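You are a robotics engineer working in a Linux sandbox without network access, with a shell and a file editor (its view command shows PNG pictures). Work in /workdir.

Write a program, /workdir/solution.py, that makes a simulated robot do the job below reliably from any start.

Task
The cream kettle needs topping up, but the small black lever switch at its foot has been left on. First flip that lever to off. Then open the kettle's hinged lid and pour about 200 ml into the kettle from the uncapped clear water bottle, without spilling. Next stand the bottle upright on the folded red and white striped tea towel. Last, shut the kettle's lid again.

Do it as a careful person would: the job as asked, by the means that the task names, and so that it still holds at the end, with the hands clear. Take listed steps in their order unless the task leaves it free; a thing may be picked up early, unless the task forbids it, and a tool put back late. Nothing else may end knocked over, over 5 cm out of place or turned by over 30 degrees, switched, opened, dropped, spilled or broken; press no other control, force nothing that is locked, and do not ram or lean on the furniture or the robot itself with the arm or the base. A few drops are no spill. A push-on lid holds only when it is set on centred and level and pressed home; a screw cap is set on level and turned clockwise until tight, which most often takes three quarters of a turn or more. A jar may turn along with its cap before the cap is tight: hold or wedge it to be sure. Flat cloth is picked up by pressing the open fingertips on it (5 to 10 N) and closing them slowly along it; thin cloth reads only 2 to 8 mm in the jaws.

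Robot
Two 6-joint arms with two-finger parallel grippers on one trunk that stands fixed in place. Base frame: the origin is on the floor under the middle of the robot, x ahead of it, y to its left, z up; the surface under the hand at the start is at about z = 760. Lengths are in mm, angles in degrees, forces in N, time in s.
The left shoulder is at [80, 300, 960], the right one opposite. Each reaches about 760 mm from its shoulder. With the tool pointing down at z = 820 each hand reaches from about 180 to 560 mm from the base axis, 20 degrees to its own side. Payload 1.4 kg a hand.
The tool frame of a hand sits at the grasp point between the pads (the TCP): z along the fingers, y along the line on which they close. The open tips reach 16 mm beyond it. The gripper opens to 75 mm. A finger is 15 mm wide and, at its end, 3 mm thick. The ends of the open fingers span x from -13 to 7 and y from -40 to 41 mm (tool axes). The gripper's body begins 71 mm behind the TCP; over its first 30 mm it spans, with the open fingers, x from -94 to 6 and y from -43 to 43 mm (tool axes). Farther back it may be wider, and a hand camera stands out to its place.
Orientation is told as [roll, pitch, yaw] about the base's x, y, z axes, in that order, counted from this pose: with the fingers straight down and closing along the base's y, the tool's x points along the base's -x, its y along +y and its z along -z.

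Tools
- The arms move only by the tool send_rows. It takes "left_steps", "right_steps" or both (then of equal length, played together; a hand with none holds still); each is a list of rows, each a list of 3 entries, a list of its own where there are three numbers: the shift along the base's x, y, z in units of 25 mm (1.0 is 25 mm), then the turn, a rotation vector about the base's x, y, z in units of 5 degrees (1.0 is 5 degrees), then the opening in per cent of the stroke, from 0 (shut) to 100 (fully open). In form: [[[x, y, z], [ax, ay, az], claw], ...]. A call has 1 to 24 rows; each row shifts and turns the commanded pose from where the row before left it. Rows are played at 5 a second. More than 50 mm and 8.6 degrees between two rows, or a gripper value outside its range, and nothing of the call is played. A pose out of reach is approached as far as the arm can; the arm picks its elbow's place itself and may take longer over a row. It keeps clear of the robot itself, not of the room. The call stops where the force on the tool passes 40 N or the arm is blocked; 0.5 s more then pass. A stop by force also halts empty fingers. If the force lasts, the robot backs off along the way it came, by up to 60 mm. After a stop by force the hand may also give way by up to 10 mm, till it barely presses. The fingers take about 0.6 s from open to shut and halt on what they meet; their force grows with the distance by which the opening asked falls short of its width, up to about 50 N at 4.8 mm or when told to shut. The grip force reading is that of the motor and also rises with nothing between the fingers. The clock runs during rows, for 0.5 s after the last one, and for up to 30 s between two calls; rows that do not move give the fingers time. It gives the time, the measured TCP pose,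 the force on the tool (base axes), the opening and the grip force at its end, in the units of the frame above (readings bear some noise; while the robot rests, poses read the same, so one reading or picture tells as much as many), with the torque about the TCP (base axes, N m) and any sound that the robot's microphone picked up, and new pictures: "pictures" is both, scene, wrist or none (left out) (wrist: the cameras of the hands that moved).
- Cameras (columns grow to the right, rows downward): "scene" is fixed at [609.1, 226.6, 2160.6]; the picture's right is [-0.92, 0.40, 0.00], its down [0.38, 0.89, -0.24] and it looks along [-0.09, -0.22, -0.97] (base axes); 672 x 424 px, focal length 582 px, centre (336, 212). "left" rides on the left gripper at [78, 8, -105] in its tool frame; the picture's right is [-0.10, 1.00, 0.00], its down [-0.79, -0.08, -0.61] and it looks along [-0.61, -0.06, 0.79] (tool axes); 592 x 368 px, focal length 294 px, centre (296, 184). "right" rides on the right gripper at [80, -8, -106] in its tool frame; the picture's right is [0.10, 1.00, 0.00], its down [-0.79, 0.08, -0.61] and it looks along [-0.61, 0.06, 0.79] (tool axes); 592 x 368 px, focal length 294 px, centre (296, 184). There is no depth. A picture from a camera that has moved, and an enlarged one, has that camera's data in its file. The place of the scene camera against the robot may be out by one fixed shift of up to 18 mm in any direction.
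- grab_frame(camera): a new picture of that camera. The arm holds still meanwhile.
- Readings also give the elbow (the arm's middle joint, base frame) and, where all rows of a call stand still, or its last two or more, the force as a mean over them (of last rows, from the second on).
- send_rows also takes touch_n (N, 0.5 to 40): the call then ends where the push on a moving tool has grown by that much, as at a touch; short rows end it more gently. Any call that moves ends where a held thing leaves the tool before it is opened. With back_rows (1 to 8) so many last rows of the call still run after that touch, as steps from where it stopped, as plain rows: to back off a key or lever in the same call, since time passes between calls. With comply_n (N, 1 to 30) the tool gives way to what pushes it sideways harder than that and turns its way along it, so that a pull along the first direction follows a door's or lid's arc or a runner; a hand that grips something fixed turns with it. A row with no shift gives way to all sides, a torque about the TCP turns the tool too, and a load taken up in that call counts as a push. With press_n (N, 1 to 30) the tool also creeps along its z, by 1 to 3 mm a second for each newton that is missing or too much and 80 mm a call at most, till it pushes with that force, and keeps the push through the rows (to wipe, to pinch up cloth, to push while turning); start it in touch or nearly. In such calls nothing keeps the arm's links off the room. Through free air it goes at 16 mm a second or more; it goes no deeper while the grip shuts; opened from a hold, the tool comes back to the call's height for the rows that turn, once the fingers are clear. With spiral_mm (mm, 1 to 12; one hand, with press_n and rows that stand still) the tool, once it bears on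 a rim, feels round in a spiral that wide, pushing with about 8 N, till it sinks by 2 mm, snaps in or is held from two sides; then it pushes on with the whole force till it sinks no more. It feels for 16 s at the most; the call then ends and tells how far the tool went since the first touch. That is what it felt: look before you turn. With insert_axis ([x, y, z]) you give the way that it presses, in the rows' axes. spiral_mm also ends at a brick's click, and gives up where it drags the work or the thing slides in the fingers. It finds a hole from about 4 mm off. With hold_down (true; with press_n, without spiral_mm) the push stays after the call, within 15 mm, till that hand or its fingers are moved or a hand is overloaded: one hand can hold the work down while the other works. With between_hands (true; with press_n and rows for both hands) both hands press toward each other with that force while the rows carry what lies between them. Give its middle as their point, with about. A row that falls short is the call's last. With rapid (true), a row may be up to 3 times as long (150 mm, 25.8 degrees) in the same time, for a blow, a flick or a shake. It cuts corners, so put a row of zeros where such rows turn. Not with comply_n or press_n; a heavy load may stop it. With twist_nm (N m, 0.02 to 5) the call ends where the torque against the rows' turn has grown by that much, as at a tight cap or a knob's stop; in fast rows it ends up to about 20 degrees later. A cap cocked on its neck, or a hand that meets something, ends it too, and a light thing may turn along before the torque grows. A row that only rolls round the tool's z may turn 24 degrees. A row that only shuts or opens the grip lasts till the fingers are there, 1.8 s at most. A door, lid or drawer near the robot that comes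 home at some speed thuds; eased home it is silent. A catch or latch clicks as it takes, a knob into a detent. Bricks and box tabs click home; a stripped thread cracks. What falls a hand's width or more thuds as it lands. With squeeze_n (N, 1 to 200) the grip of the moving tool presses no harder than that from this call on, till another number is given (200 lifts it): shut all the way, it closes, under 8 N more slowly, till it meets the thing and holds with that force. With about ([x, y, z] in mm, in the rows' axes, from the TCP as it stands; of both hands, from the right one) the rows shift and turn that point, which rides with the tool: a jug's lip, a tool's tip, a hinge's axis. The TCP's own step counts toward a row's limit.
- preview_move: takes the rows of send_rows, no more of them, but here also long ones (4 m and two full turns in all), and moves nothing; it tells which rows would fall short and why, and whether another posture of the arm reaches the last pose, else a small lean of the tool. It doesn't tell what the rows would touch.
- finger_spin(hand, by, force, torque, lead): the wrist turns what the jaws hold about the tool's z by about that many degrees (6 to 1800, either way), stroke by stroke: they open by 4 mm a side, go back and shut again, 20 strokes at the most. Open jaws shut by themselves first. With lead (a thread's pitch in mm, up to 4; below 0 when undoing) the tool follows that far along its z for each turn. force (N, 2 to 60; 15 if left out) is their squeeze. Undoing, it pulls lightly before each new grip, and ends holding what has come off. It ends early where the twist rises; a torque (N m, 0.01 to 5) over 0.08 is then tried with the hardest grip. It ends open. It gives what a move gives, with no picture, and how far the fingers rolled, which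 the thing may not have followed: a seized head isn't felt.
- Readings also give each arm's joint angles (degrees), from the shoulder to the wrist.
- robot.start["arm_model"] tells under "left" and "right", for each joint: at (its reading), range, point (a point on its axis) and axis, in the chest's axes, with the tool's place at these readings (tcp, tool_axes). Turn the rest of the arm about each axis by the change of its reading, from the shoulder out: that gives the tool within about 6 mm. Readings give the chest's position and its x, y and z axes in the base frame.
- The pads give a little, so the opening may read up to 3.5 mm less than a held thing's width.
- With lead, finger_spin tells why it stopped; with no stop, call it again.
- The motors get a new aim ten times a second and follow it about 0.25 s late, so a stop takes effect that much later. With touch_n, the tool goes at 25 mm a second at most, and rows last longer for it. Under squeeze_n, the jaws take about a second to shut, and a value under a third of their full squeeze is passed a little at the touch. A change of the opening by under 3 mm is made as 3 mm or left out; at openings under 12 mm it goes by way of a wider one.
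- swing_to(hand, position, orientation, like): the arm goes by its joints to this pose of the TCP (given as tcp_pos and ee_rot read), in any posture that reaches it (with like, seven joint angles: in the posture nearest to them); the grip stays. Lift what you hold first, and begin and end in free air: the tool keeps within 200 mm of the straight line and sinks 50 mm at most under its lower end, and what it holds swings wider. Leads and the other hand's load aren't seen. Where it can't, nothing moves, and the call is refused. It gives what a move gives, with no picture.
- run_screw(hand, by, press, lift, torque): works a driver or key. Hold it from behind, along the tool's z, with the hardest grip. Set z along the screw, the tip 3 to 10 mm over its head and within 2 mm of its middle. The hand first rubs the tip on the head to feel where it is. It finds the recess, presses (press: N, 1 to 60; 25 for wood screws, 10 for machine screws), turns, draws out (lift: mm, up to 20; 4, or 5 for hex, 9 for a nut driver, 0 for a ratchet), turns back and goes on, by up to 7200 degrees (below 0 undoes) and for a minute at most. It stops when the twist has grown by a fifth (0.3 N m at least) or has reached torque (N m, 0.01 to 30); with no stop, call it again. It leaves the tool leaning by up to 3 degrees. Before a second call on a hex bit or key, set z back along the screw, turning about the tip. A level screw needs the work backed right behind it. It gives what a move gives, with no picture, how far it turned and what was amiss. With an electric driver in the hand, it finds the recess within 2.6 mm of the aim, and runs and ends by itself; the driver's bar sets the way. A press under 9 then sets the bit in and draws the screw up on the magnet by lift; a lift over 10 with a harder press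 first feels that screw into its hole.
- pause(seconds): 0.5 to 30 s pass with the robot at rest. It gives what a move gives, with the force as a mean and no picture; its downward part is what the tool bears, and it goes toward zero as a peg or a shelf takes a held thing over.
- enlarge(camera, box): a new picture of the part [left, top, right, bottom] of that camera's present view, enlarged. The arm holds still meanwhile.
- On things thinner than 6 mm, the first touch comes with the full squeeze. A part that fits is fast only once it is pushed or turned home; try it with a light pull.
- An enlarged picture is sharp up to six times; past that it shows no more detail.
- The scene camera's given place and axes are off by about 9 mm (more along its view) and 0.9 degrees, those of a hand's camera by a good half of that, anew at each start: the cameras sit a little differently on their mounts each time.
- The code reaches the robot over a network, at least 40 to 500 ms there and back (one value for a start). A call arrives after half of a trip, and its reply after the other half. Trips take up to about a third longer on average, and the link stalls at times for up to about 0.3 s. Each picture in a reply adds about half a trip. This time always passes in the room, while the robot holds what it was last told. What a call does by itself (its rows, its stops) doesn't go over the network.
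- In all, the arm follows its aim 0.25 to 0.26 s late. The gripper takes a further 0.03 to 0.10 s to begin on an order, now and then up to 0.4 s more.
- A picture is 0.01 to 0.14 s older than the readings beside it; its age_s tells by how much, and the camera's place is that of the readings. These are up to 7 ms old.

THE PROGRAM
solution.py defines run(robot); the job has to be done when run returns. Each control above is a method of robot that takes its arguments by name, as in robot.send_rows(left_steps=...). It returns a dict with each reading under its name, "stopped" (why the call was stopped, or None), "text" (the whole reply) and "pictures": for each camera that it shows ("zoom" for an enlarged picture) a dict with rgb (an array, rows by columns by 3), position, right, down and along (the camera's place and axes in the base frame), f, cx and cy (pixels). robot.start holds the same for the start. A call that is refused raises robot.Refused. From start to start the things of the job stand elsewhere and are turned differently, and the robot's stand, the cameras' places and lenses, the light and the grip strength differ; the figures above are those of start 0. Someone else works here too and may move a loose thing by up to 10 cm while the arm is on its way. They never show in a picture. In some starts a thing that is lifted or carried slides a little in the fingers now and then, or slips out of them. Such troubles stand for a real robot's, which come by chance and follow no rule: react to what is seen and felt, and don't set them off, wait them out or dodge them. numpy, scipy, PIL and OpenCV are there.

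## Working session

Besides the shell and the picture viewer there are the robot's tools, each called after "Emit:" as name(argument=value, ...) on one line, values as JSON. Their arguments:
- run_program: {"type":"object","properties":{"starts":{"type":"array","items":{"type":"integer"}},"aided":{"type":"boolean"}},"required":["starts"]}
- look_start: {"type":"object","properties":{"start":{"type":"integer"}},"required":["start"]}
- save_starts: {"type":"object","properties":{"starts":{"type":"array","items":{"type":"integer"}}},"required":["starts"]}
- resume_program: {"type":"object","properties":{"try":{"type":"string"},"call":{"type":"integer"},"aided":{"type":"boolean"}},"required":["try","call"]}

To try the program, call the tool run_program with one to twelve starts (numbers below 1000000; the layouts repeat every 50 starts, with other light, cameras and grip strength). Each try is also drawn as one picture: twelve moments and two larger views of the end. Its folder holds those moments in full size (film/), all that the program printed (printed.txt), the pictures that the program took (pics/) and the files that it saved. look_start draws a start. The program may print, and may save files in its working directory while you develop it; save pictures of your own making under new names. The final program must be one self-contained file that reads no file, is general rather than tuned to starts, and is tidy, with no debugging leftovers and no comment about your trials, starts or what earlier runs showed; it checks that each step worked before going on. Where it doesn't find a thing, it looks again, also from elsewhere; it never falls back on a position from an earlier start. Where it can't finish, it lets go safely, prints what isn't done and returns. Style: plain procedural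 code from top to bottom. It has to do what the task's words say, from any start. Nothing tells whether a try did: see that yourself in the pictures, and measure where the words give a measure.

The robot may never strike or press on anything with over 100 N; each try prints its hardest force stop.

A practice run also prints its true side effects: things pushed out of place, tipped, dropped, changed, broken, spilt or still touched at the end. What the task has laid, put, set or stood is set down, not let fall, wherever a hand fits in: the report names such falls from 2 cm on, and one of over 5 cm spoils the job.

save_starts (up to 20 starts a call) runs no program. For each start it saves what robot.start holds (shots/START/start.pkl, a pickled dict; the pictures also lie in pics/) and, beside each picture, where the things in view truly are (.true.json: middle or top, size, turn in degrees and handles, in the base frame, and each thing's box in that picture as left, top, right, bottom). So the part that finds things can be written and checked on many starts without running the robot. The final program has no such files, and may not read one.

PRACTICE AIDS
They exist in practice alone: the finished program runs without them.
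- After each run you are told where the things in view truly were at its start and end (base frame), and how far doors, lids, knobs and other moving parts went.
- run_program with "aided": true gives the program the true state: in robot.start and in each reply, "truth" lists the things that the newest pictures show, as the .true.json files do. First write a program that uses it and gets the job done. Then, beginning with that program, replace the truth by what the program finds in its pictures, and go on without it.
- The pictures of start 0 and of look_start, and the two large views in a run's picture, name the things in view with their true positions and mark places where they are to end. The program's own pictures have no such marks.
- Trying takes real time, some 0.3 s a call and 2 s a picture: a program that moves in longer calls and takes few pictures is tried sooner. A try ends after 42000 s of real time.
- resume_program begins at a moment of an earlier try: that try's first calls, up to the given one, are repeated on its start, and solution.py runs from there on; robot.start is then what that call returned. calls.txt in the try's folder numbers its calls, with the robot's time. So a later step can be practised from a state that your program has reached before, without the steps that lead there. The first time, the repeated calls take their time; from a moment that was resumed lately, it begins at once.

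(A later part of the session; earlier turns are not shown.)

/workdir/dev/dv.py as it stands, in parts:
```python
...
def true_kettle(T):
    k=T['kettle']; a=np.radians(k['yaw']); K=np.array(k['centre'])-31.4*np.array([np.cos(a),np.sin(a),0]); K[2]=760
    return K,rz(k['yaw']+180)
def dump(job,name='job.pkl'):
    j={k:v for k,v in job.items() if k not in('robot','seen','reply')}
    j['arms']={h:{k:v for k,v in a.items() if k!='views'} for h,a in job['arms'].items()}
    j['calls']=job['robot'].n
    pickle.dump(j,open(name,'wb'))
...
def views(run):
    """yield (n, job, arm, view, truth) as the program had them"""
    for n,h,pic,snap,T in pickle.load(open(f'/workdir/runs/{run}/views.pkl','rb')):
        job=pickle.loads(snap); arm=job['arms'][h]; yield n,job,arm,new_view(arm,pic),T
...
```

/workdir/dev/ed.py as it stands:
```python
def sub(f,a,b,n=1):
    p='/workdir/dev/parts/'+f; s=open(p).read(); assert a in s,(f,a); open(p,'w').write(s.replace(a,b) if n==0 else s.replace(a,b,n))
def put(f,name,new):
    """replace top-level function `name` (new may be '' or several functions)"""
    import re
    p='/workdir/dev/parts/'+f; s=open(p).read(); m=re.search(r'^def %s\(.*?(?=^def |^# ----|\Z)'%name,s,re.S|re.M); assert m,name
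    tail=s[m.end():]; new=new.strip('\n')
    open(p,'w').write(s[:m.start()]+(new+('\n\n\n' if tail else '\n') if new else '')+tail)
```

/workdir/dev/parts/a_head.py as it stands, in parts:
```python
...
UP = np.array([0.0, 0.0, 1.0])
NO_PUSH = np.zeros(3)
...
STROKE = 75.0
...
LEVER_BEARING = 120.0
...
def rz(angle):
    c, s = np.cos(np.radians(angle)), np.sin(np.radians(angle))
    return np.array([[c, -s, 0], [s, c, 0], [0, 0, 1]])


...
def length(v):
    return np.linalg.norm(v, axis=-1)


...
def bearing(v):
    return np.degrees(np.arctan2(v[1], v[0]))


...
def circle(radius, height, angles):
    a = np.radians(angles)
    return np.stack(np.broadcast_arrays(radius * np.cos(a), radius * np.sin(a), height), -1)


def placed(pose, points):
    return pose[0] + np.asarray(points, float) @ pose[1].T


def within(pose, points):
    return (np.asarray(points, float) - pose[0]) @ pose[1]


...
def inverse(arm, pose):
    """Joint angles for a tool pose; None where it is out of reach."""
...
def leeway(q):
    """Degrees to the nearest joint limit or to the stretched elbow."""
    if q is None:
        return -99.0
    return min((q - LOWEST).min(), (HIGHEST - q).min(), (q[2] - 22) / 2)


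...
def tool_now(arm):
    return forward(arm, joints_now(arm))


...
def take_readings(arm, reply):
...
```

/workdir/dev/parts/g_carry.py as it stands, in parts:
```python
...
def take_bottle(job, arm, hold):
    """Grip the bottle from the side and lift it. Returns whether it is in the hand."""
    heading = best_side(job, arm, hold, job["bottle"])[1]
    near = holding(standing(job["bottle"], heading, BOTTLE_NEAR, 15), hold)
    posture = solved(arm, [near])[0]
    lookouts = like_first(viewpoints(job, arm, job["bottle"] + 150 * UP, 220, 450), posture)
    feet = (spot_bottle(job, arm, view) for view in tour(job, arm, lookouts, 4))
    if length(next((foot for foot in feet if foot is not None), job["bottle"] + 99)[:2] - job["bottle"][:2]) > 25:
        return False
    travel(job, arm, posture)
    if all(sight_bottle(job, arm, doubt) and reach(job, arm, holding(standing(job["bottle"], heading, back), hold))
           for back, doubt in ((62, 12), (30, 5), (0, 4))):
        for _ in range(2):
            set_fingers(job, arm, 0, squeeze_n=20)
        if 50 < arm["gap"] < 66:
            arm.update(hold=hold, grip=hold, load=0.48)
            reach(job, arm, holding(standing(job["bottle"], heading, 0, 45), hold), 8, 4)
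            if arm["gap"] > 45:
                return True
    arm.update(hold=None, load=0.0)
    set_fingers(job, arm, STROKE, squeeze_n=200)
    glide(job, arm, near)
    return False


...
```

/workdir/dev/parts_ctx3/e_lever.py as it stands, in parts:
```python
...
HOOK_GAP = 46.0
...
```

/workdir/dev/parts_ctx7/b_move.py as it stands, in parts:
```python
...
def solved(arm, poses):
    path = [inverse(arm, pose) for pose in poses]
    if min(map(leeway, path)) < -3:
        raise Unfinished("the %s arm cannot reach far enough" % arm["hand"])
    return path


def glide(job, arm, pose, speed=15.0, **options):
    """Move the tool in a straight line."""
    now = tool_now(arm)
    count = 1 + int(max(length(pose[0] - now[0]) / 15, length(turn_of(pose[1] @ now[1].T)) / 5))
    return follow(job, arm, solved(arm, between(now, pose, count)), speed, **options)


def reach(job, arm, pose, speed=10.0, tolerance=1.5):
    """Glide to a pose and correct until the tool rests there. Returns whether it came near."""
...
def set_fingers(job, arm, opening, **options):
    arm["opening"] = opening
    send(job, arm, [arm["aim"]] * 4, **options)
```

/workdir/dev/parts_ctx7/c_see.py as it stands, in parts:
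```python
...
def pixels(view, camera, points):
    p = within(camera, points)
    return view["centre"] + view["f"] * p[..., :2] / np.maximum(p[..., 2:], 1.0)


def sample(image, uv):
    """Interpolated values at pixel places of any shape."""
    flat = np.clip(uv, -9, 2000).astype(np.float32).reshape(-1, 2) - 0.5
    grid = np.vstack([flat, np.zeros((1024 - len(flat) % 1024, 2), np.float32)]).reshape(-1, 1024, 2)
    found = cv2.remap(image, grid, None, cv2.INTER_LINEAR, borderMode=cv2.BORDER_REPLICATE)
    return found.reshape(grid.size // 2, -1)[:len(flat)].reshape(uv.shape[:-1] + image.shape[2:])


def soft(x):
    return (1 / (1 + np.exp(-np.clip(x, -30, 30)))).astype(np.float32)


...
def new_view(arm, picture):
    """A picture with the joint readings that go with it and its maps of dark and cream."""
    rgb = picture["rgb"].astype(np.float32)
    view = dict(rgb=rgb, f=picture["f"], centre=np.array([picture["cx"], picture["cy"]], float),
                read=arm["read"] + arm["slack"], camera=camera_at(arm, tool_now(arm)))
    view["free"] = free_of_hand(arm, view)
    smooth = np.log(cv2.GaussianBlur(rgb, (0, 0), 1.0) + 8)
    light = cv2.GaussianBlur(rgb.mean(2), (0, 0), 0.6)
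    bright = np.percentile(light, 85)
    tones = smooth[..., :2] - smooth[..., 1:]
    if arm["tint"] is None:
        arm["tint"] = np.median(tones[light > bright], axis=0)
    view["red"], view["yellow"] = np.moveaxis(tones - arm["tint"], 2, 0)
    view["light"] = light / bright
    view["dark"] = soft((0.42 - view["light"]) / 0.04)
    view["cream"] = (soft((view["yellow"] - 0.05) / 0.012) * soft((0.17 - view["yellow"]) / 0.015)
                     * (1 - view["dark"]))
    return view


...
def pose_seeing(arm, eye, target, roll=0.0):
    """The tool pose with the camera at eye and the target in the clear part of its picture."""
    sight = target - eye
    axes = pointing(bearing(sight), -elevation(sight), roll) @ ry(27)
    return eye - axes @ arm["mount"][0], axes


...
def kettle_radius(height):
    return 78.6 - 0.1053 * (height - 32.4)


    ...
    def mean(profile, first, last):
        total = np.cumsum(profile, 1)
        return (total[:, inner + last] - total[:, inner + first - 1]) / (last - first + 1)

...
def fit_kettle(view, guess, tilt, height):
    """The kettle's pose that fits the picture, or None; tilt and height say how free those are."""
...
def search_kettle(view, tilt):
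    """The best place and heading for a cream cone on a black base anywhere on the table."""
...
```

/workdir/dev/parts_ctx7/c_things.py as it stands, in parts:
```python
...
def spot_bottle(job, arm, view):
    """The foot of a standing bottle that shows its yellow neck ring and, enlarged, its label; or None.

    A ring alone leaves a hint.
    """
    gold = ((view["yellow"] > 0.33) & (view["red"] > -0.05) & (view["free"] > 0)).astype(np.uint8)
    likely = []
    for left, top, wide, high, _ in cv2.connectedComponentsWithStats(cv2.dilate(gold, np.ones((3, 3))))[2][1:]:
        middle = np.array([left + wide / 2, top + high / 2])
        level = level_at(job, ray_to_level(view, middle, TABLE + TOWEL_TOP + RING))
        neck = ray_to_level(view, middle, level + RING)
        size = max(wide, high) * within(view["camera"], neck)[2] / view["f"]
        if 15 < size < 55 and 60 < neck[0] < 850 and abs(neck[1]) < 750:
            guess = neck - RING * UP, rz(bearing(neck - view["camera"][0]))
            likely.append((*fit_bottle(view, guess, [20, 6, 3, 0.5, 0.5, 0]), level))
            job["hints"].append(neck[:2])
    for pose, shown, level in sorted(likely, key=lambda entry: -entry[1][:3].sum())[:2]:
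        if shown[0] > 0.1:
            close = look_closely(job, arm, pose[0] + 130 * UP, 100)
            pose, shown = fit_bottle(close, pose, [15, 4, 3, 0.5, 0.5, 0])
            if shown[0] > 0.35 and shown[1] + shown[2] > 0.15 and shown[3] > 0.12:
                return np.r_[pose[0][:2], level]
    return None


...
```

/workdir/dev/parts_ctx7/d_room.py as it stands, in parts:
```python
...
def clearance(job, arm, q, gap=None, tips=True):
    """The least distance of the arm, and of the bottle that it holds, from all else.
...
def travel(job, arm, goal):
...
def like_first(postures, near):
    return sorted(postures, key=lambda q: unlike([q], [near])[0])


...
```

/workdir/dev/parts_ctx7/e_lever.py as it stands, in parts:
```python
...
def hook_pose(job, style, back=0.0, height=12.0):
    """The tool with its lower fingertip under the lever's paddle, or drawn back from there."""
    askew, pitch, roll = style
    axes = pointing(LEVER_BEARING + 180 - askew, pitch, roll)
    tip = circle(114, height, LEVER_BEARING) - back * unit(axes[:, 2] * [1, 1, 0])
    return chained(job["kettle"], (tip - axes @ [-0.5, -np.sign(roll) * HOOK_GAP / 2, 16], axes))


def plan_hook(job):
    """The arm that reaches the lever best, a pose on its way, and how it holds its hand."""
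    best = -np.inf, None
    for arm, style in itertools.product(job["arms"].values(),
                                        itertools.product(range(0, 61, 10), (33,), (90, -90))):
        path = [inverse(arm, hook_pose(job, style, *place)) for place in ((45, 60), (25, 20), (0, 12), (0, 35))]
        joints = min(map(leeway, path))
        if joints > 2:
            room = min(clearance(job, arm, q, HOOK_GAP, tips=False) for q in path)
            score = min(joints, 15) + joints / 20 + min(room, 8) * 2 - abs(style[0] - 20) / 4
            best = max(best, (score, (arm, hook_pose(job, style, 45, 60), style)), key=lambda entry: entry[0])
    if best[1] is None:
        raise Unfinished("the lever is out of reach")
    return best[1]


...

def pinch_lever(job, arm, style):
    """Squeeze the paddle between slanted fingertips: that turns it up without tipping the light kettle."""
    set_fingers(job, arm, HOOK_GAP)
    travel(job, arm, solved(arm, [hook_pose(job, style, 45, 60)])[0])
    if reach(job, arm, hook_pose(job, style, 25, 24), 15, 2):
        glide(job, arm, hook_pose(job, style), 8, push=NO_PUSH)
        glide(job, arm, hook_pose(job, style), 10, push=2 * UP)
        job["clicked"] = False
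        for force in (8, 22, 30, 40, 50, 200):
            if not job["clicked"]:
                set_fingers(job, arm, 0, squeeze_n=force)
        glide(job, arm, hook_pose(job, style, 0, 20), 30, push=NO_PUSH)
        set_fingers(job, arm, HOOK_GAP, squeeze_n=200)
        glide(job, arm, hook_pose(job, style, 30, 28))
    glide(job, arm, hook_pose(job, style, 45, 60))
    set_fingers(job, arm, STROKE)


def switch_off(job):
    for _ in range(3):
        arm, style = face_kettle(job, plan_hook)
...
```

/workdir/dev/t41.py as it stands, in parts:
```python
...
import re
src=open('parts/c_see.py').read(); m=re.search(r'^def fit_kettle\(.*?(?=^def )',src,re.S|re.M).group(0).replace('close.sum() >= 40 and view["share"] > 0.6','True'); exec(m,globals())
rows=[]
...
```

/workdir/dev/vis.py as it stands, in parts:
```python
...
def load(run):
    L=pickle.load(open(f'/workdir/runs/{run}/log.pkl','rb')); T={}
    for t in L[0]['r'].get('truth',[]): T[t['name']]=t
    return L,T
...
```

View /workdir/dev/s.png

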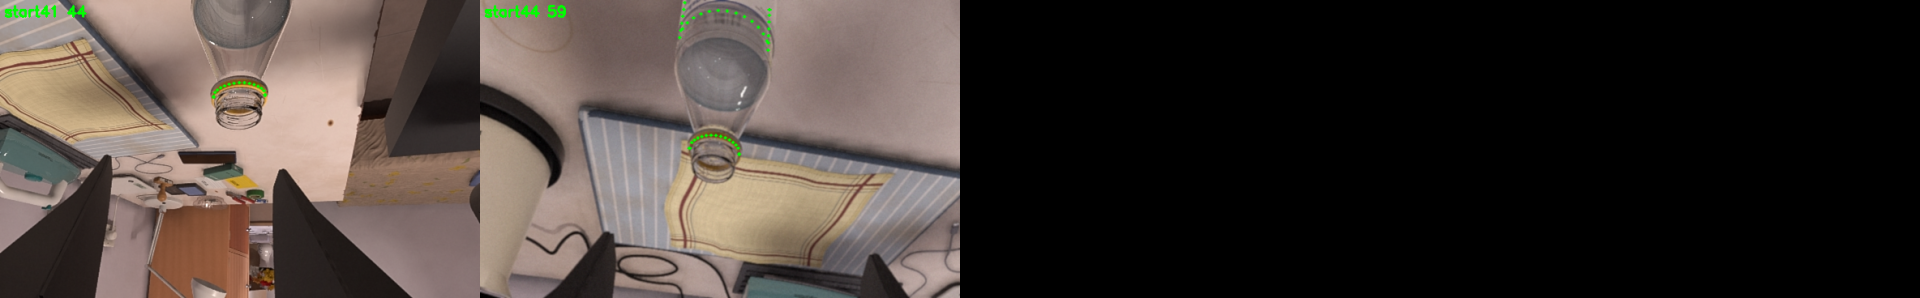

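```bash
cd /workdir/dev; export OMP_NUM_THREADS=1; python3 - <<'EOF'
from ed import *
sub('c_things.py','if shown[0] > 0.35 and shown[1] + shown[2] > 0.15 and shown[3] > 0.12:','if shown[0] > 0.35 and shown[1] + shown[2] > 0.3 and min(shown[2:]) > 0.15:')
EOF
cat > t74.py <<'EOF'
from dv import *
part=int(sys.argv[1]); out=[]
runs=[r.split('/')[-1] for r in sorted(glob.glob('/workdir/runs/02[5-9]_start*')) if os.path.exists(r+'/views.pkl')][part::2]
def cream(v,lo,hi=0.17,w=0.012):
    return soft((v["yellow"] - lo) / w) * soft((hi - v["yellow"]) / 0.015) * (1 - v["dark"])
for run in runs:
    cnt={'left':0,'right':0}
    for n,job,arm,v,T in views(run):
        if v['f']>330 or 'kettle' not in T or arm['hold'] is not None or cnt[arm['hand']]>=9: continue
        K=true_kettle(T); uv=pixels(v,v['camera'],placed(K,[0,0,110]))
        if not(60<uv[0]<530 and 40<uv[1]<260) or length(v['camera'][0]-K[0])>800: continue
        cnt[arm['hand']]+=1
        v['cream']=cream(v,.04); g=search_kettle(v,5)
        e=bearing(within(g,v['camera'][0])); z=np.arange(60,170,10.)[:,None]
        uv=pixels(v,v['camera'],placed(g,circle(kettle_radius(z),z,e+np.arange(-50,51,5.))).reshape(-1,3)); ok=(sample(v['free'],uv)>.5)&(sample(v['dark'],uv)<.1)
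        lev=np.median(sample(v['yellow'],uv)[ok]) if ok.sum()>20 else .08
        res=[]
        for lo,hi in ((.05,.17),(.04,.17),(.03,.17),(.6*lev,.17),(lev-.03,lev+.09),(lev-.022,lev+.07)):
            v['cream']=cream(v,lo,hi); v['share']=0; v['edges']=[[]]
            p=fit_kettle(v,g,5,40); res.append((p is not None,v['share'],len(v['edges'][0]),*(within(p,v['camera'][0]) if p is not None else [np.nan]*3)))
        out.append((run,n,arm['hand'],lev,np.array(res,float)))
pickle.dump(out,open(f'/tmp/cream{part}.pkl','wb'))
EOF
time (python3 t74.py 0 & python3 t74.py 1; wait) 2>&1 | tail -5
cat > t75.py <<'EOF'
from dv import *
np.set_printoptions(precision=2)
C=sum((pickle.load(open(f'/tmp/cream{i}.pkl','rb')) for i in (0,1)),[])
keys=sorted({(c[0],c[2]) for c in C})
for k in keys:
    R=np.array([c[4] for c in C if (c[0],c[2])==k]); lev=np.median([c[3] for c in C if (c[0],c[2])==k])
    print(k[0][2:],k[1][0],len(R),f'{lev:.3f}',R[:,:,0].sum(0).astype(int),R[:,:,1].mean(0))
R=np.array([c[4] for c in C]); print(len(R),R[:,:,0].sum(0),R[:,:,1].mean(0))
EOF
python3 t75.py
```

```text
5_start15 l 9 0.082 [9 9 9 9 9 9] [0.76 0.77 0.77 0.77 0.77 0.74]
5_start15 r 9 0.079 [8 9 9 8 8 8] [0.74 0.74 0.73 0.74 0.74 0.73]
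5_start20 l 9 0.086 [7 7 7 7 7 6] [0.8  0.79 0.78 0.8  0.78 0.76]
5_start20 r 9 0.079 [8 9 9 8 8 8] [0.75 0.78 0.76 0.77 0.76 0.74]
5_start21 l 9 0.083 [9 9 9 9 9 8] [0.84 0.84 0.82 0.84 0.83 0.82]
5_start21 r 9 0.079 [9 9 9 9 9 9] [0.8  0.79 0.76 0.79 0.8  0.78]
5_start37 l 9 0.077 [8 8 8 8 8 8] [0.77 0.76 0.77 0.76 0.77 0.76]
5_start37 r 9 0.074 [9 9 9 9 9 8] [0.8  0.79 0.78 0.79 0.8  0.78]
5_start4 l 9 0.080 [9 9 9 9 9 9] [0.9  0.91 0.9  0.91 0.9  0.89]
5_start4 r 9 0.082 [9 8 8 8 8 8] [0.78 0.74 0.74 0.78 0.76 0.77]
5_start42 l 9 0.077 [9 9 9 9 9 9] [0.89 0.88 0.87 0.89 0.89 0.89]
5_start42 r 9 0.077 [8 8 8 8 8 8] [0.77 0.78 0.76 0.77 0.77 0.77]
5_start43 l 9 0.076 [9 9 9 9 9 9] [0.87 0.88 0.89 0.88 0.88 0.86]
5_start43 r 9 0.074 [8 9 9 9 9 9] [0.74 0.76 0.75 0.76 0.76 0.76]
5_start47 l 9 0.078 [9 9 9 9 9 9] [0.84 0.84 0.83 0.85 0.85 0.84]
5_start47 r 9 0.071 [8 8 8 8 8 8] [0.82 0.84 0.84 0.84 0.85 0.83]
7_start16 l 9 0.086 [9 9 9 9 9 8] [0.91 0.91 0.89 0.91 0.89 0.87]
7_start16 r 9 0.084 [9 9 9 9 9 9] [0.86 0.87 0.86 0.87 0.87 0.86]
7_start2 l 9 0.079 [8 8 8 8 8 8] [0.83 0.82 0.83 0.83 0.83 0.81]
7_start2 r 9 0.070 [9 9 9 9 9 9] [0.86 0.87 0.87 0.87 0.87 0.86]
7_start22 l 9 0.082 [9 9 9 9 9 9] [0.88 0.9  0.9  0.89 0.88 0.87]
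7_start22 r 9 0.077 [9 9 9 9 9 9] [0.83 0.82 0.81 0.84 0.84 0.82]
7_start35 l 9 0.077 [9 9 9 9 8 8] [0.77 0.77 0.76 0.76 0.77 0.76]
7_start35 r 9 0.067 [8 8 8 8 8 8] [0.79 0.81 0.82 0.82 0.82 0.81]
7_start41 l 9 0.085 [8 8 8 8 8 8] [0.78 0.77 0.77 0.77 0.77 0.74]
7_start41 r 9 0.078 [9 8 9 9 8 9] [0.78 0.78 0.79 0.79 0.77 0.76]
7_start46 l 9 0.079 [9 9 9 9 9 9] [0.83 0.85 0.84 0.82 0.82 0.79]
7_start46 r 9 0.079 [9 9 9 9 9 8] [0.85 0.84 0.83 0.84 0.84 0.81]
7_start6 l 9 0.080 [9 9 9 9 9 8] [0.85 0.85 0.83 0.84 0.84 0.82]
7_start6 r 9 0.075 [8 9 9 9 9 9] [0.76 0.76 0.75 0.77 0.76 0.75]
7_start7 l 9 0.077 [9 9 9 9 9 8] [0.76 0.76 0.75 0.76 0.75 0.73]
7_start7 r 9 0.073 [8 8 8 8 8 8] [0.8  0.8  0.79 0.81 0.81 0.81]
9_start17 l 9 0.059 [3 9 9 9 9 9] [0.57 0.72 0.79 0.77 0.8  0.75]
9_start17 r 9 0.066 [9 9 9 9 9 9] [0.79 0.82 0.81 0.82 0.82 0.82]
9_start2 l 9 0.079 [8 8 8 8 8 8] [0.82 0.83 0.83 0.83 0.83 0.81]
9_start2 r 9 0.071 [9 9 9 9 9 9] [0.9  0.89 0.89 0.9  0.89 0.9 ]
9_start3 l 9 0.080 [9 9 9 9 9 9] [0.84 0.83 0.82 0.84 0.84 0.81]
9_start3 r 9 0.078 [9 9 9 9 9 9] [0.81 0.82 0.8  0.81 0.81 0.8 ]
9_start32 l 9 0.052 [0 6 9 9 9 8] [0.45 0.66 0.79 0.76 0.83 0.77]
9_start32 r 9 0.071 [9 9 9 9 9 9] [0.84 0.86 0.84 0.84 0.84 0.82]
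9_start44 l 9 0.059 [1 9 9 9 9 9] [0.46 0.73 0.82 0.78 0.81 0.75]
9_start44 r 9 0.063 [8 9 9 9 9 9] [0.72 0.74 0.75 0.74 0.74 0.72]
9_start46 l 9 0.079 [9 9 9 9 9 9] [0.83 0.85 0.84 0.83 0.83 0.8 ]
9_start46 r 9 0.079 [9 9 9 9 9 9] [0.83 0.84 0.83 0.84 0.84 0.81]
396 [358. 381. 385. 383. 381. 374.] [0.79 0.81 0.81 0.82 0.82 0.8 ]
real	1m10.174s
user	2m12.597s
sys	0m5.380s
```

```bash
cd /workdir/dev; export OMP_NUM_THREADS=1; sed -i 's/v\[.cream.\]=cream(v,.04); g=search/v["cream"]=cream(v,.03); g=search/; s/for lo,hi in ((.05,.17).*/for lo,hi in ((.035,.17),(.03,.17),(.025,.17),(.02,.17),(.03,.15),(.03,.2)):/' t74.py; (python3 t74.py 0 & python3 t74.py 1; wait) 2>&1 | tail -5; python3 t75.py | tail -12; cd ../runs; grep -v "lid_held" 029_start17/out.txt | cut -c1-190 | sed -n '/stand_bottle/,$p'; echo; cut -c1-190 029_start2/out.txt | grep -v "weigh\|check_hold\|sight_bottle\|find "
```

```text
9_start17 r 9 0.066 [9 9 9 9 9 9] [0.82 0.81 0.79 0.77 0.81 0.81]
9_start2 l 9 0.079 [8 8 8 8 8 8] [0.83 0.83 0.82 0.79 0.83 0.82]
9_start2 r 9 0.071 [9 9 9 9 9 9] [0.89 0.88 0.88 0.88 0.88 0.88]
9_start3 l 9 0.080 [9 9 9 9 9 9] [0.83 0.82 0.81 0.8  0.81 0.82]
9_start3 r 9 0.078 [9 9 9 9 9 9] [0.81 0.8  0.79 0.79 0.8  0.8 ]
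9_start32 l 9 0.052 [9 9 9 9 9 9] [0.71 0.78 0.82 0.84 0.78 0.78]
9_start32 r 9 0.071 [9 9 9 9 9 9] [0.85 0.84 0.83 0.81 0.84 0.84]
9_start44 l 9 0.059 [9 9 9 9 9 9] [0.78 0.82 0.82 0.83 0.82 0.82]
9_start44 r 9 0.063 [9 9 9 9 9 9] [0.75 0.75 0.75 0.75 0.75 0.75]
9_start46 l 9 0.079 [9 9 9 9 9 9] [0.84 0.84 0.81 0.8  0.84 0.84]
9_start46 r 9 0.079 [9 9 9 9 9 9] [0.85 0.83 0.82 0.8  0.83 0.83]
396 [385. 385. 383. 383. 385. 385.] [0.81 0.81 0.8  0.79 0.81 0.81]
318-337   806 stand_bottle =====
339-340   810 lid_angle ('right', 82.0, 81.8, 'Kerr [-2.2  1.8  1.2] 2.1 tilt 0')
341-345   823 find bottle [ 502.1 -123.   777. ] true [498.0, -124.0, 883.0]
345-345   823 plan_lid ('right', -90, array([0., 0., 0.]), 14.0)
345-347   827 sight_kettle right [ 20.  -3. 124.   6.  34.  62.] Kerr [-1.7  2.   1.8] 0.9 tilt 0
353-354   844 set_fingers (11.3, 50.5)
347-354   844 grip_lid (True, 11.3)
367-368   885 lid_angle ('right', -2.0, 2.8, 'Kerr [-3.2  3.5  1.9] 2.1 tilt 0')
337-369   890 shut_lid =====
calls 369 real 1887 cpu 51

  6- 18    48 study_kettle left 6 Kerr [ 0.8  1.3 -0.7] 0.3 tilt 0 off [-0.  -0.5  0.5  2.2  1.1 -0.8]
 18- 35    99 study_kettle right 6 Kerr [0.  0.7 0.2] 0.5 tilt 0 off [ 0.  -0.4 -0.5  2.2 -1.  -0.1]
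 45- 65   185 study_kettle left 12 Kerr [ 1.4  1.6 -0.9] 0.6 tilt 0 off [ 0.   0.   0.4  2.5  1.1 -1. ]
 65- 86   243 study_kettle right 12 Kerr [ 3.2  1.1 -0.1] 0.5 tilt 0 off [-0.  -0.6  0.3  1.1 -1.2  0.1]
  0- 86   243 survey =====
 90- 90   252 plan_hook ('right', (20, 33, 90))
 90- 93   259 sight_kettle right [ 10.  11. 127. -20.  18.  73.] Kerr [ 2.9  1.1 -0.1] 0.4 tilt 0
   MOVED 101 kettle [654.0, -143.0, 874.0] [662.0, -137.0, 877.0] 3
   ! 101 send_rows None ['heard: click']
100-101   277 set_fingers (0.0, 22.7)
111-112   300 lever_angle ('left', 4.0, 0.0, 'Kerr [4.4 4.5 1.7] -0.4 tilt 3')
 86-114   307 switch_off =====
118-118   317 plan_lid ('right', -80, array([6, 0, 6]), 82.0)
118-121   323 sight_kettle right [ 31.  19. 115.  -9. -23.  17.] Kerr [7.3 3.7 2.7] 0.5 tilt 3
128-129   338 set_fingers (21.6, 52.2)
121-129   338 grip_lid (True, 21.6)
129-129   338 lid_held_at (array([ 0.4, -1. ]), 21.6)
130-130   340 lid_held_at (array([ 1.5, -0.8]), 21.6)
131-131   342 lid_held_at (array([ 2.7, -1.8]), 21.6)
132-132   345 lid_held_at (array([9.3, 6.4]), 21.4)
137-138   356 set_fingers (21.6, 51.7)
142-142   378 lid_held_at (array([80.8,  1.4]), 21.6)
151-152   400 lid_angle ('right', 80.0, 81.9, 'Kerr [5.8 6.3 2.4] 1.2 tilt 3')
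114-153   406 open_lid =====
157-157   415 plan_bottle ('right', array([86.5,  0. , 27.5]), array([303.2,  60. ,  60. ]))
157-159   421 sight_kettle right [ 28.  22.  89.  28. -16.  20.] Kerr [7.8 4.5 3. ] 1.2 tilt 3
183-184   468 set_fingers (57.8, 17.2)
184-185   470 set_fingers (57.8, 17.1)
187-195   497 bring_to_kettle [303.2  60.   60. ] Kerr [7.8 4.5 3. ] 1.2 tilt 3
207-209   529 tip 3.0->55.0->55.0 is 54.4 lip [ 26.5   8.8 298.8] None real 5
209-210   533 tip 58.6->76.8->76.8 is 76.3 lip [ 25.6   9.9 282. ] None real 41
210-211   538 tip 78.1->89.4->83.4 is 83.7 lip [ 23.8  10.8 269.6] None real 387
211-213   546 tip 79.3->74.9->0.0 is 0.8 lip [113.4  61.3 342.9] None real 52
153-227   573 fill_kettle =====
232-243   617 set_down [360.  -13.8 779.9] foot [356.3 -18.3 777. ]
227-252   645 stand_bottle =====
254-255   648 lid_angle ('right', 78.0, 81.9, 'Kerr [6.2 3.8 3.8] 0.6 tilt 3')
260-260   660 plan_lid ('right', -80, array([6, 0, 6]), 1)
260-262   665 sight_kettle right [ 28.  -7. 125.   4.  -6.  91.] Kerr [6.6 5.2 5. ] 0.7 tilt 3
272-273   685 set_fingers (22.1, 51.6)
262-273   685 grip_lid (True, 22.1)
277-277   707 lid_held_at (array([ 1.6, -1.6]), 22.1)
   ! 280 send_rows None ['heard: click']
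289-290   732 lid_angle ('right', -2.0, -0.0, 'Kerr [5.  3.4 5.1] 0.5 tilt 3')
252-291   736 shut_lid =====
calls 291 real 1539 cpu 36
```

```bash
cd /workdir/dev; export OMP_NUM_THREADS=1; python3 - <<'EOF'
from ed import *
sub('c_see.py','soft((view["yellow"] - 0.05) / 0.012)','soft((view["yellow"] - 0.03) / 0.012)')
EOF
grep -H -A0 "set_fingers\|MOVED\|click" ../runs/02[4579]_start*/out.txt | awk -F: '{print $1}' | uniq >/dev/null
for f in ../runs/02[4579]_start*/out.txt; do echo -n "$(echo $f | cut -d/ -f3): "; sed -n '/plan_hook/,/switch_off/p' $f | grep "plan_hook\|set_fingers\|MOVED\|click\|sight_kettle\|MISS" | sed 's/.*plan_hook//; s/.*set_fingers//; s/.*heard: click.*/CLICK/; s/.*Kerr/K/; s/tilt 0//' | tr '\n' ' ' | cut -c1-230; echo; done; cat ../runs/029_start2/calls.txt | sed -n 95,108p | cut -c1-200
```

```text
024_start12:  ('right', (20, 33, -90)) K [8.  1.6 0.9] -2.1   (26.6, 6.0)  (21.7, 15.3) CLICK  (18.2, 28.6) 

024_start20:  ('right', (20, 33, -90)) K [ 6.9  0.1 -0.4] -0.5   (26.6, 7.8)  (25.2, 17.1) CLICK  (18.0, 24.7) 

024_start26:  ('right', (20, 33, -90)) K [ 4.7  1.6 -0.6] -1.4   (27.4, 9.7)  (26.7, 17.9) CLICK  (18.2, 31.1) 

024_start37: 
024_start43:  ('right', (20, 33, -90)) K [-4.6  5.7  0.7] 0.9   (26.5, 6.5) CLICK  (18.2, 12.5) 

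024_start47:  ('right', (20, 33, -90)) K [3.9 4.1 0.7] 0.4   (26.8, 8.2)  (24.7, 18.5)  (23.8, 25.6) CLICK  (17.6, 40.7) 

025_start15: 
025_start20:  ('right', (20, 33, -90)) K [ 4.7 -0.8 -0.1] -0.8   (26.6, 8.1)  (24.7, 16.9)  (24.2, 25.2) CLICK  (17.3, 31.3) 

025_start21:  ('right', (20, 33, -90)) K [2.4 2.7 0.9] 0.1   (27.0, 12.0)  (26.3, 18.0) CLICK  (18.4, 25.9) 

025_start37:  ('right', (20, 33, -90)) K [-0.3  3.   0.1] 0.1   (26.6, 7.9)  (21.7, 18.7) CLICK  (17.1, 30.4) 

025_start4:  ('right', (20, 33, -90)) K [ 2.   3.3 -0.3] -0.2   (26.8, 10.0)  (22.9, 14.5) CLICK  (17.1, 29.0) 

025_start42: 
025_start43:  ('right', (20, 33, -90)) K [-3.2  5.8  0.9] 0.6   (26.4, 6.8)  (23.8, 16.6) CLICK  (17.0, 26.3) 

025_start47:  ('right', (20, 33, -90)) K [ 1.   4.  -0.2] 0.1   (26.8, 6.3)  (23.0, 17.7) CLICK  (18.5, 30.3) 

027_start16:  ('right', (20, 33, -90)) K [ 2.7  3.4 -0.4] -0.7   (26.2, 5.0)  (22.1, 16.8) CLICK  (17.0, 27.6) 

027_start2:  ('right', (20, 33, 90)) K [4.6 1.  0.8] 0.3   (26.8, 6.8)  (25.9, 18.4) CLICK  (18.1, 27.6) 

027_start22:  ('right', (20, 33, -90)) K [ 4.1  0.4 -0.7] -0.4   (26.7, 8.2)  (25.1, 19.5) CLICK  (17.3, 31.0) 

027_start35:  ('right', (20, 33, 90)) K [3.  4.1 0.9] 1.8   (27.7, 10.3)  (26.9, 17.9) CLICK  (20.3, 27.0) 

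027_start41:  ('right', (20, 33, -90)) K [-0.4  1.5 -0.2] -0.0   (27.3, 10.6)  (23.1, 17.7) CLICK  (18.5, 27.4) 

027_start46:  ('right', (20, 33, -90)) K [ 6.9 -0.   3. ] -1.3   (26.7, 8.0)  (24.4, 17.1) CLICK  (17.2, 27.9) 

027_start6:  ('right', (20, 33, -90)) K [1.5 2.6 0.4] -0.0   (25.2, 9.2)  (20.5, 18.8) CLICK  (17.2, 28.9) 

027_start7:  ('right', (20, 33, -90)) K [ 1.5 -0.1  0.1] -0.1   (26.5, 5.8)  (24.1, 18.3) CLICK  (17.1, 27.9) 

029_start17:  ('right', (20, 33, 90)) K [-2.7  2.9 -0.7] 1.5   (26.5, 5.2) CLICK  (19.1, 19.1) 

029_start2:  ('right', (20, 33, 90)) K [ 2.9  1.1 -0.1] 0.4     MOVED 101 kettle [654.0, -143.0, 874.0] [662.0, -137.0, 877.0] 3 CLICK  (0.0, 22.7) 

029_start3:  ('left', (20, 33, 90)) K [0.8 0.3 1.1] 1.0   (23.8, 5.6) CLICK  (15.8, 20.6) 

029_start32:  ('right', (30, 33, 90)) K [0.6 1.4 0.6] 0.3   (27.5, 11.3) CLICK  (20.6, 18.1) 

029_start44:  ('right', (30, 33, 90)) K [ 5.8 -1.4  1. ] 0.1   (20.9, 7.0) CLICK  (15.4, 18.6) 

029_start46:  ('right', (20, 33, -90)) K [8.2 1.5 3.8] -1.3   (25.8, 10.6)  (22.7, 16.8) CLICK  (18.1, 27.1) 

95 263.8 s send_rows
96 265.8 s send_rows
97 267.3 s send_rows
98 268.5 s send_rows
99 270.7 s send_rows
100 272.8 s send_rows
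101 277.0 s send_rows
102 278.4 s send_rows
103 280.4 s send_rows
104 282.5 s send_rows
105 284.3 s send_rows
106 286.2 s send_rows
107 288.9 s send_rows
108 293.9 s send_rows
```

```bash
cd /workdir/dev; export OMP_NUM_THREADS=1; cat > t76.py <<'EOF'
from dv import *
run=sys.argv[1]; a,b=map(int,sys.argv[2:4]); hand=sys.argv[4]
L=pickle.load(open(f'/workdir/runs/{run}/log.pkl','rb'))
job=[pickle.loads(x[3]) for x in pickle.load(open(f'/workdir/runs/{run}/views.pkl','rb')) if x[0]<=a+1][-1]; arm=job['arms'][hand]
Lf=(job['kettle'][0],job['kettle'][1]@rz(LEVER_BEARING))
for n in range(a,b+1):
    name,kw,r=L[n]
    if hand+'_tcp_pos' not in r: continue
    take_readings(arm,r); t=tool_now(arm); g=arm['gap']
    T={x['name']:x for x in r.get('truth',[])}
    tips=[within(Lf,placed(t,[-.5,s*g/2,16])) for s in(-1,1)]
    print(n,name[:4],len(kw.get(hand+'_steps',[])),kw.get('squeeze_n',''),f"t {r['t']:.1f}",'gap',g,r[hand+'_finger_force'],'tips',*tips,'F',np.array(r[hand+'_ft_force'])@Lf[1],T.get('kettle',{}).get('centre'),T.get('kettle',{}).get('tilt'),T.get('kettle switch',{}).get('now'),'click' in r['text'])
EOF
python3 t76.py 029_start2 94 106 right; echo; grep -n "set_fingers" ../runs/027_start2/out.txt | head -2; python3 t76.py 027_start2 92 108 right; ls ../runs/029_start2/film | head -20
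```

```text
94 send 4  t 261.5 gap 46.0 0.0 tips [132.  -56.3 164.7] [110.  -61.9 204.7] F [ 1.5 -0.9  2.3] [650.0, -141.0, 874.0] 0 14.0 False
95 send 7  t 263.8 gap 46.0 0.0 tips [157.6 -19.   58.1] [134.1 -11.2  96.9] F [-0.6 -0.6  4.4] [650.0, -141.0, 874.0] 0 14.0 False
96 send 6  t 265.8 gap 46.0 0.0 tips [136.1  -7.3  22.7] [112.9   1.1  61.5] F [ 2.1 -0.9  2. ] [650.0, -141.0, 874.0] 0 14.0 False
97 send 3  t 267.3 gap 46.0 0.0 tips [139.1  -9.5  20.3] [115.5  -1.   58.8] F [-2.1  0.1 -2.9] [650.0, -141.0, 874.0] 0 14.0 False
98 send 2  t 268.5 gap 46.0 0.2 tips [138.6  -9.2  22. ] [115.1  -0.8  60.7] F [-0.6  0.4 -1.9] [650.0, -141.0, 874.0] 0 14.0 False
99 send 7  t 270.7 gap 45.8 0.1 tips [123.1  -8.9  25. ] [99.8 -0.5 63.5] F [24.1 -5.2 18.4] [653.0, -143.0, 874.0] 0 14.0 False
100 send 6  t 272.8 gap 45.9 0.0 tips [121.2  -9.3  26. ] [98.1 -0.7 64.7] F [21.5 -2.3 14.2] [654.0, -143.0, 874.0] 0 14.0 False
101 send 4 8 t 277.0 gap 0.0 22.7 tips [91.8  8.4 52. ] [91.8  8.4 52. ] F [ 1.6 -0.6  2.4] [662.0, -137.0, 877.0] 3 0.0 True
102 send 3  t 278.4 gap 0.0 22.4 tips [103.3   4.   38.6] [103.3   4.   38.6] F [ 0.8 -0.2 -0.1] [662.0, -137.0, 877.0] 3 0.0 False
103 send 4 200 t 280.4 gap 45.6 0.0 tips [105.4   2.7  37.7] [84.3 10.1 77.4] F [-0.4  0.3  1. ] [661.0, -137.0, 877.0] 3 0.2 False
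104 send 6  t 282.5 gap 45.8 0.1 tips [142.9 -10.5  27.4] [119.5  -2.6  66. ] F [-3.1  0.3 -3. ] [661.0, -137.0, 877.0] 3 0.0 False
105 send 5  t 284.3 gap 45.8 0.1 tips [156.4 -16.   58.7] [133.1  -8.   97.3] F [-2.9  0.8 -2.8] [661.0, -137.0, 877.0] 3 0.0 False
106 send 4  t 286.2 gap 74.7 0.0 tips [164.3 -19.   47.4] [126.4  -5.4 110.4] F [-2.2 -0.1 -2.7] [661.0, -137.0, 877.0] 3 0.0 False

11: 94- 95   261 set_fingers (26.8, 6.8)
12: 95- 96   263 set_fingers (25.9, 18.4)
92 send 6  t 254.1 gap 46.0 0.0 tips [136.3  -7.8  24.3] [113.1   0.6  63.1] F [ 1.6 -1.3  2.2] [650.0, -141.0, 874.0] 0 14.0 False
93 send 7  t 256.3 gap 46.0 0.4 tips [114.    1.4  10.9] [90.6  9.9 49.6] F [ 3.2 -1.6  1.1] [650.0, -141.0, 874.0] 0 14.0 False
94 send 5  t 258.1 gap 46.2 0.6 tips [113.1   0.7  11.6] [89.6  9.1 50.5] F [1.8 0.5 0.3] [650.0, -141.0, 874.0] 0 13.9 False
95 send 4 8 t 261.1 gap 26.8 6.8 tips [112.8   0.7  12.3] [98.4  5.6 34.4] F [ 1.9  0.4 -0.4] [650.0, -141.0, 874.0] 0 13.5 False
96 send 4 22 t 262.8 gap 25.9 18.4 tips [112.5   0.5  13.2] [98.7  5.1 34.7] F [ 3.2  0.1 -0.1] [650.0, -141.0, 874.0] 0 12.7 False
97 send 4 30 t 265.0 gap 18.1 27.6 tips [109.6  -1.2  22.8] [100.3   1.9  38. ] F [ 8.8 -1.7  5. ] [653.0, -140.0, 874.0] 0 -0.0 True
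98 send 2  t 266.4 gap 18.1 27.6 tips [110.2   0.6  23.9] [100.9   3.7  39.1] F [ 3.9  0.1 -4.2] [653.0, -140.0, 874.0] 0 -0.0 False
99 send 4 200 t 268.2 gap 46.0 0.1 tips [114.8   0.2  15.9] [91.2  8.5 54.5] F [ 1.2  0.9 -3.1] [653.0, -140.0, 874.0] 0 0.0 False
100 send 5  t 270.1 gap 46.0 0.0 tips [142.1 -10.9  23.9] [118.4  -2.4  62.4] F [-2.3  0.5 -3.4] [653.0, -140.0, 874.0] 0 0.0 False
101 send 5  t 272.1 gap 46.0 0.0 tips [156.3 -16.1  60. ] [133.   -7.9  98.8] F [-4.   1.4 -3. ] [653.0, -140.0, 874.0] 0 0.0 False
102 send 4  t 273.9 gap 75.0 0.1 tips [163.6 -18.7  47.8] [125.7  -5.3 111.1] F [-1.1  1.2 -2.1] [653.0, -140.0, 874.0] 0 0.0 False
103 send 9  t 276.6 gap 75.0 0.0 tips [105.1 -94.5 214.6] [ 76.7 -87.7 283.7] F [ 4.3 -0.1 -2.9] [653.0, -140.0, 874.0] 0 0.0 False
104 send 21  t 281.6 gap 75.0 0.1 tips [422.    9.8 300.1] [384.8 -55.4 300.1] F [-1.  -1.6 -2.6] [653.0, -140.0, 874.0] 0 0.0 False
105 send 0  t 286.4 gap 75.0 0.0 tips [422.    9.8 300. ] [384.8 -55.4 300. ] F [-0.  -1.  -1.5] [653.0, -140.0, 874.0] 0 0.0 False
106 send 0  t 288.0 gap 75.0 0.0 tips [421.9   9.8 300. ] [384.7 -55.3 300. ] F [-0.4 -1.9 -2.3] [653.0, -140.0, 874.0] 0 0.0 False
00_0s.png
01_31s.png
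02_53s.png
03_99s.png
04_137s.png
05_183s.png
06_227s.png
07_280s.png
08_353s.png
09_497s.png
10_622s.png
11_736s.png
```

```bash
cd /workdir/dev; export OMP_NUM_THREADS=1; python3 - <<'EOF'
from ed import *
put('e_lever.py','pinch_lever','''
def pinch_lever(job, arm, style):
    """Squeeze the paddle between slanted fingertips: that turns it up without tipping the light kettle."""
    set_fingers(job, arm, HOOK_GAP)
    travel(job, arm, solved(arm, [hook_pose(job, style, 45, 60)])[0])
    if reach(job, arm, hook_pose(job, style, 27, 24), 15, 2):
        for back in (23, 0):
            glide(job, arm, hook_pose(job, style, back), 8, push=NO_PUSH)
        if length(tool_now(arm)[0] - hook_pose(job, style)[0]) < 7:
            glide(job, arm, hook_pose(job, style), 10, push=2 * UP)
            job["clicked"] = False
            for force in (8, 22, 30, 40, 50, 200):
                if not job["clicked"]:
                    set_fingers(job, arm, 0, squeeze_n=force)
            glide(job, arm, hook_pose(job, style, 0, 20), 30, push=NO_PUSH)
            set_fingers(job, arm, HOOK_GAP, squeeze_n=200)
        glide(job, arm, hook_pose(job, style, 30, 28))
    glide(job, arm, hook_pose(job, style, 45, 60))
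    set_fingers(job, arm, STROKE)
''')
sub('e_lever.py','((45, 60), (25, 20), (0, 12), (0, 35))','((45, 60), (23, 12), (0, 12), (0, 35))')
sub('g_carry.py','lookouts = like_first(viewpoints(job, arm, job["bottle"] + 150 * UP, 220, 450), posture)','lookouts = like_first(viewpoints(job, arm, job["bottle"] + 150 * UP, 220, 450, 1000), posture)')
put('d_room.py','viewpoints','''
def viewpoints(job, arm, target, nearest, farthest, lowest=0):
    """Postures clear of everything that have the target in view from between two distances."""
    found = []
    for out, swing, height, roll in itertools.product((130, 210, 290, 370, 450, 530), range(-60, 61, 15),
                                                      (900, 980, 1060, 1150, 1240), (-70, 0, 70)):
        eye = np.r_[arm["root"][:2], 0] + circle(out, height, swing)
        if nearest < length(eye - target) < farthest and eye[0] > 150 and abs(eye[1]) < 430 and height > lowest:
            q = inverse(arm, pose_seeing(arm, eye, target, roll))
            if leeway(q) > 6 and clearance(job, arm, q, STROKE) > 45:
                found.append(q)
    return found
''')
EOF
cd ../runs; for s in 32 44 17; do echo == $s; sed -n '/switch_off/,/open_lid\|calls/p' 029_start$s/out.txt | cut -c1-150 | grep -v "find " | sed 's/lid_held_at//; s/array//' | awk '/^ *[0-9]+- *[0-9]+ +[0-9]+ +\(\(/{printf "%s ", substr($0,14); next} {print}' | head -40; done
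```

```text
== 32
151-177   451 switch_off =====
181-181   460 plan_lid ('right', -95, ([6, 0, 0]), 14.0)
181-183   465 sight_kettle right [31. 35. 92. -6. -2.  2.] Kerr [1.2 1.9 0. ] 1.9 tilt 0
189-190   479 set_fingers (22.6, 51.0)
183-190   479 grip_lid (True, 22.6)
  (([ 0.3, -0.1]), 22.6)   (([0.6, 1. ]), 22.6)   (([0.5, 4.1]), 22.3)   (([1.2, 4.5]), 22.0)   (([2.1, 5.1]), 22.0)   (([2.5, 4.6]), 21.8)   (([4.6, 2.1]), 21.5)   (([3.5, 5. ]), 20.9)   (([3.5, 5. ]), 20.9)   (([4.2, 4.9]), 20.9)   (([3.2, 4.6]), 20.9) 210-211   524 lid_angle ('right', -2.0, -0.0, 'Kerr [0.8 2.6 1.3] 0.8 tilt 0')
216-216   538 plan_lid ('right', -95, ([6, 0, 0]), 14.0)
216-218   542 sight_kettle right [31. 34. 92. -6. -1.  2.] Kerr [ 2.1  2.7 -0.2] 1.5 tilt 0
225-226   558 set_fingers (22.6, 50.4)
218-226   558 grip_lid (True, 22.6)
  (([-0.1, -0.4]), 22.6)   (([0.6, 1.5]), 22.6)   (([0.9, 2. ]), 22.6)   (([2.2, 1.5]), 22.6)   (([2.7, 2.5]), 22.3)   (([2.8, 4.4]), 21.8)   (([5.4, 1.6]), 21.8) 243-243   599 plan_lid ('left', -165, ([ 1,  0, -4]), 24.0)
calls 256 real 648 cpu 40
== 44
167-193   523 switch_off =====
197-197   532 plan_lid ('right', -90, ([6, 0, 6]), 14.0)
197-199   537 sight_kettle right [ 16.  33.  93.  -4.  29. -23.] Kerr [ 5.2 -0.4 -0.2] 0.5 tilt 0
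208-209   556 set_fingers (22.3, 55.2)
199-209   556 grip_lid (True, 22.3)
  (([2.3, 2.7]), 22.3)   (([5.8, 7.9]), 22.3)   (([8.8, 9.2]), 22.3) 222-222   586 plan_lid ('left', -155, ([ 1,  0, -4]), 24.0)
222-227   598 sight_kettle left [-30.  11. 111.   5.  11. -95.] Kerr [-1.6 -2.6 -1.5] 0.3 tilt 0
233-234   615 set_fingers (22.5, 54.9)
227-234   615 grip_lid (True, 22.5)
  (([22.9,  1. ]), 22.5) 236-236   623 plan_lid ('right', -90, ([0., 0., 0.]), 82.0)
236-239   630 sight_kettle right [ 31.  37. 122. -60.  -5. -76.] Kerr [ 5.3 -1.2 -0.3] -0.3 tilt 0
244-245   642 set_fingers (11.5, 54.9)
239-245   642 grip_lid (True, 11.5)
  (([82.4,  1.7]), 11.0) 260-261   688 lid_angle ('right', 82.0, 82.0, 'Kerr [4.  0.2 0.7] 0.6 tilt 0')
193-262   693 open_lid =====
== 17
129-159   380 switch_off =====
163-163   389 plan_lid ('right', -85, ([6, 0, 6]), 14.0)
163-165   394 sight_kettle right [31. 34. 92. -2. 13. -8.] Kerr [-2.   3.3  0.5] 1.6 tilt 0
172-173   408 set_fingers (21.8, 50.4)
165-173   408 grip_lid (True, 21.8)
  (([ 0.8, -1. ]), 21.8)   (([1.4, 0.4]), 21.4)   (([1.4, 2.1]), 21.4)   (([1.7, 3.4]), 21.1)   (([4.6, 3.8]), 21.1)   (([8.4, 3.4]), 21.1) 189-189   448 plan_lid ('left', 180, ([ 1,  0, -4]), 24.0)
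189-191   453 sight_kettle left [ -4.  -8. 127.   9. -26. -67.] Kerr [1.7 1.5 0.1] 1.5 tilt 0
197-198   469 set_fingers (22.6, 49.5)
191-198   469 grip_lid (True, 22.6)
  (([23.4, -0.7]), 22.6) 200-200   475 plan_lid ('right', -90, ([0., 0., 0.]), 82.0)
200-204   484 sight_kettle right [ 29.  34. 130. -60.   9. -75.] Kerr [-1.8  3.2  1. ] -0.3 tilt 0
208-209   495 set_fingers (11.3, 50.0)
204-209   495 grip_lid (True, 11.3)
  (([82.5,  0.9]), 10.9) 224-225   539 lid_angle ('right', 80.0, 81.8, 'Kerr [-4.   1.8  1.8] 2.2 tilt 0')
159-226   543 open_lid =====
```

```bash
cd /workdir/runs; for f in 02[4579]_start*/out.txt; do echo -n "$(echo $f | cut -d/ -f1 | sed 's/_start/-/'): "; sed -n '/switch_off/,/open_lid/p' $f | grep "lid_held_at\|lid_angle" | sed 's/.*lid_held_at (array(\[ */ /; s/\]), \([0-9.]*\))/,\1;/; s/.*lid_angle.*, \([-0-9.]*\), .Kerr.*/ TRUE \1 /; s/, */,/g' | tr -d '\n' | cut -c1-210; echo; done
```

```text
024-12:  TRUE 82.0 

024-20:  TRUE 82.0 

024-26:  TRUE 82.0 

024-37: 
024-43:  TRUE 82.0 

024-47:  TRUE 82.0 

025-15: 
025-20:  TRUE 82.0 

025-21:  TRUE 81.9 

025-37:  TRUE 81.8 

025-4:  TRUE 82.0 

025-42: 
025-43:  TRUE 81.9 

025-47:  TRUE 81.9 

027-16:  TRUE 82.0 

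027-2:  TRUE 81.9 

027-22:  TRUE 81.9 

027-35:  TRUE 82.0 

027-41:  TRUE 81.8 

027-46:  TRUE 82.0 

027-6:  TRUE 82.0 

027-7:  TRUE 81.7 

029-17:  0.8,-1. ,21.8; 1.4,0.4,21.4; 1.4,2.1,21.4; 1.7,3.4,21.1; 4.6,3.8,21.1; 8.4,3.4,21.1; 23.4,-0.7,22.6; 82.5,0.9,10.9; TRUE 81.8 

029-2:  0.4,-1. ,21.6; 1.5,-0.8,21.6; 2.7,-1.8,21.6; 9.3,6.4,21.4; 80.8,1.4,21.6; TRUE 81.9 

029-3:  0.3,0.6,21.9; 2.6,3. ,21.9; 5.7,2.9,21.9; 81.9,0.7,21.8; TRUE 81.9 

029-32:  0.3,-0.1,22.6; 0.6,1. ,22.6; 0.5,4.1,22.3; 1.2,4.5,22.0; 2.1,5.1,22.0; 2.5,4.6,21.8; 4.6,2.1,21.5; 3.5,5. ,20.9; 3.5,5. ,20.9; 4.2,4.9,20.9; 3.2,4.6,20.9; TRUE -0.0  -0.1,-0.4,22.6; 0.6,1.5,22.6; 0.9,2. ,22.6;

029-44:  2.3,2.7,22.3; 5.8,7.9,22.3; 8.8,9.2,22.3; 22.9,1. ,22.5; 82.4,1.7,11.0; TRUE 82.0 

029-46:  0.9,1.3,21.2; 2.3,2.6,21.2; 5.7,5.4,21.2; 8.9,6.1,21.2; 81.8,2.2,21.4; TRUE 82.0 
```

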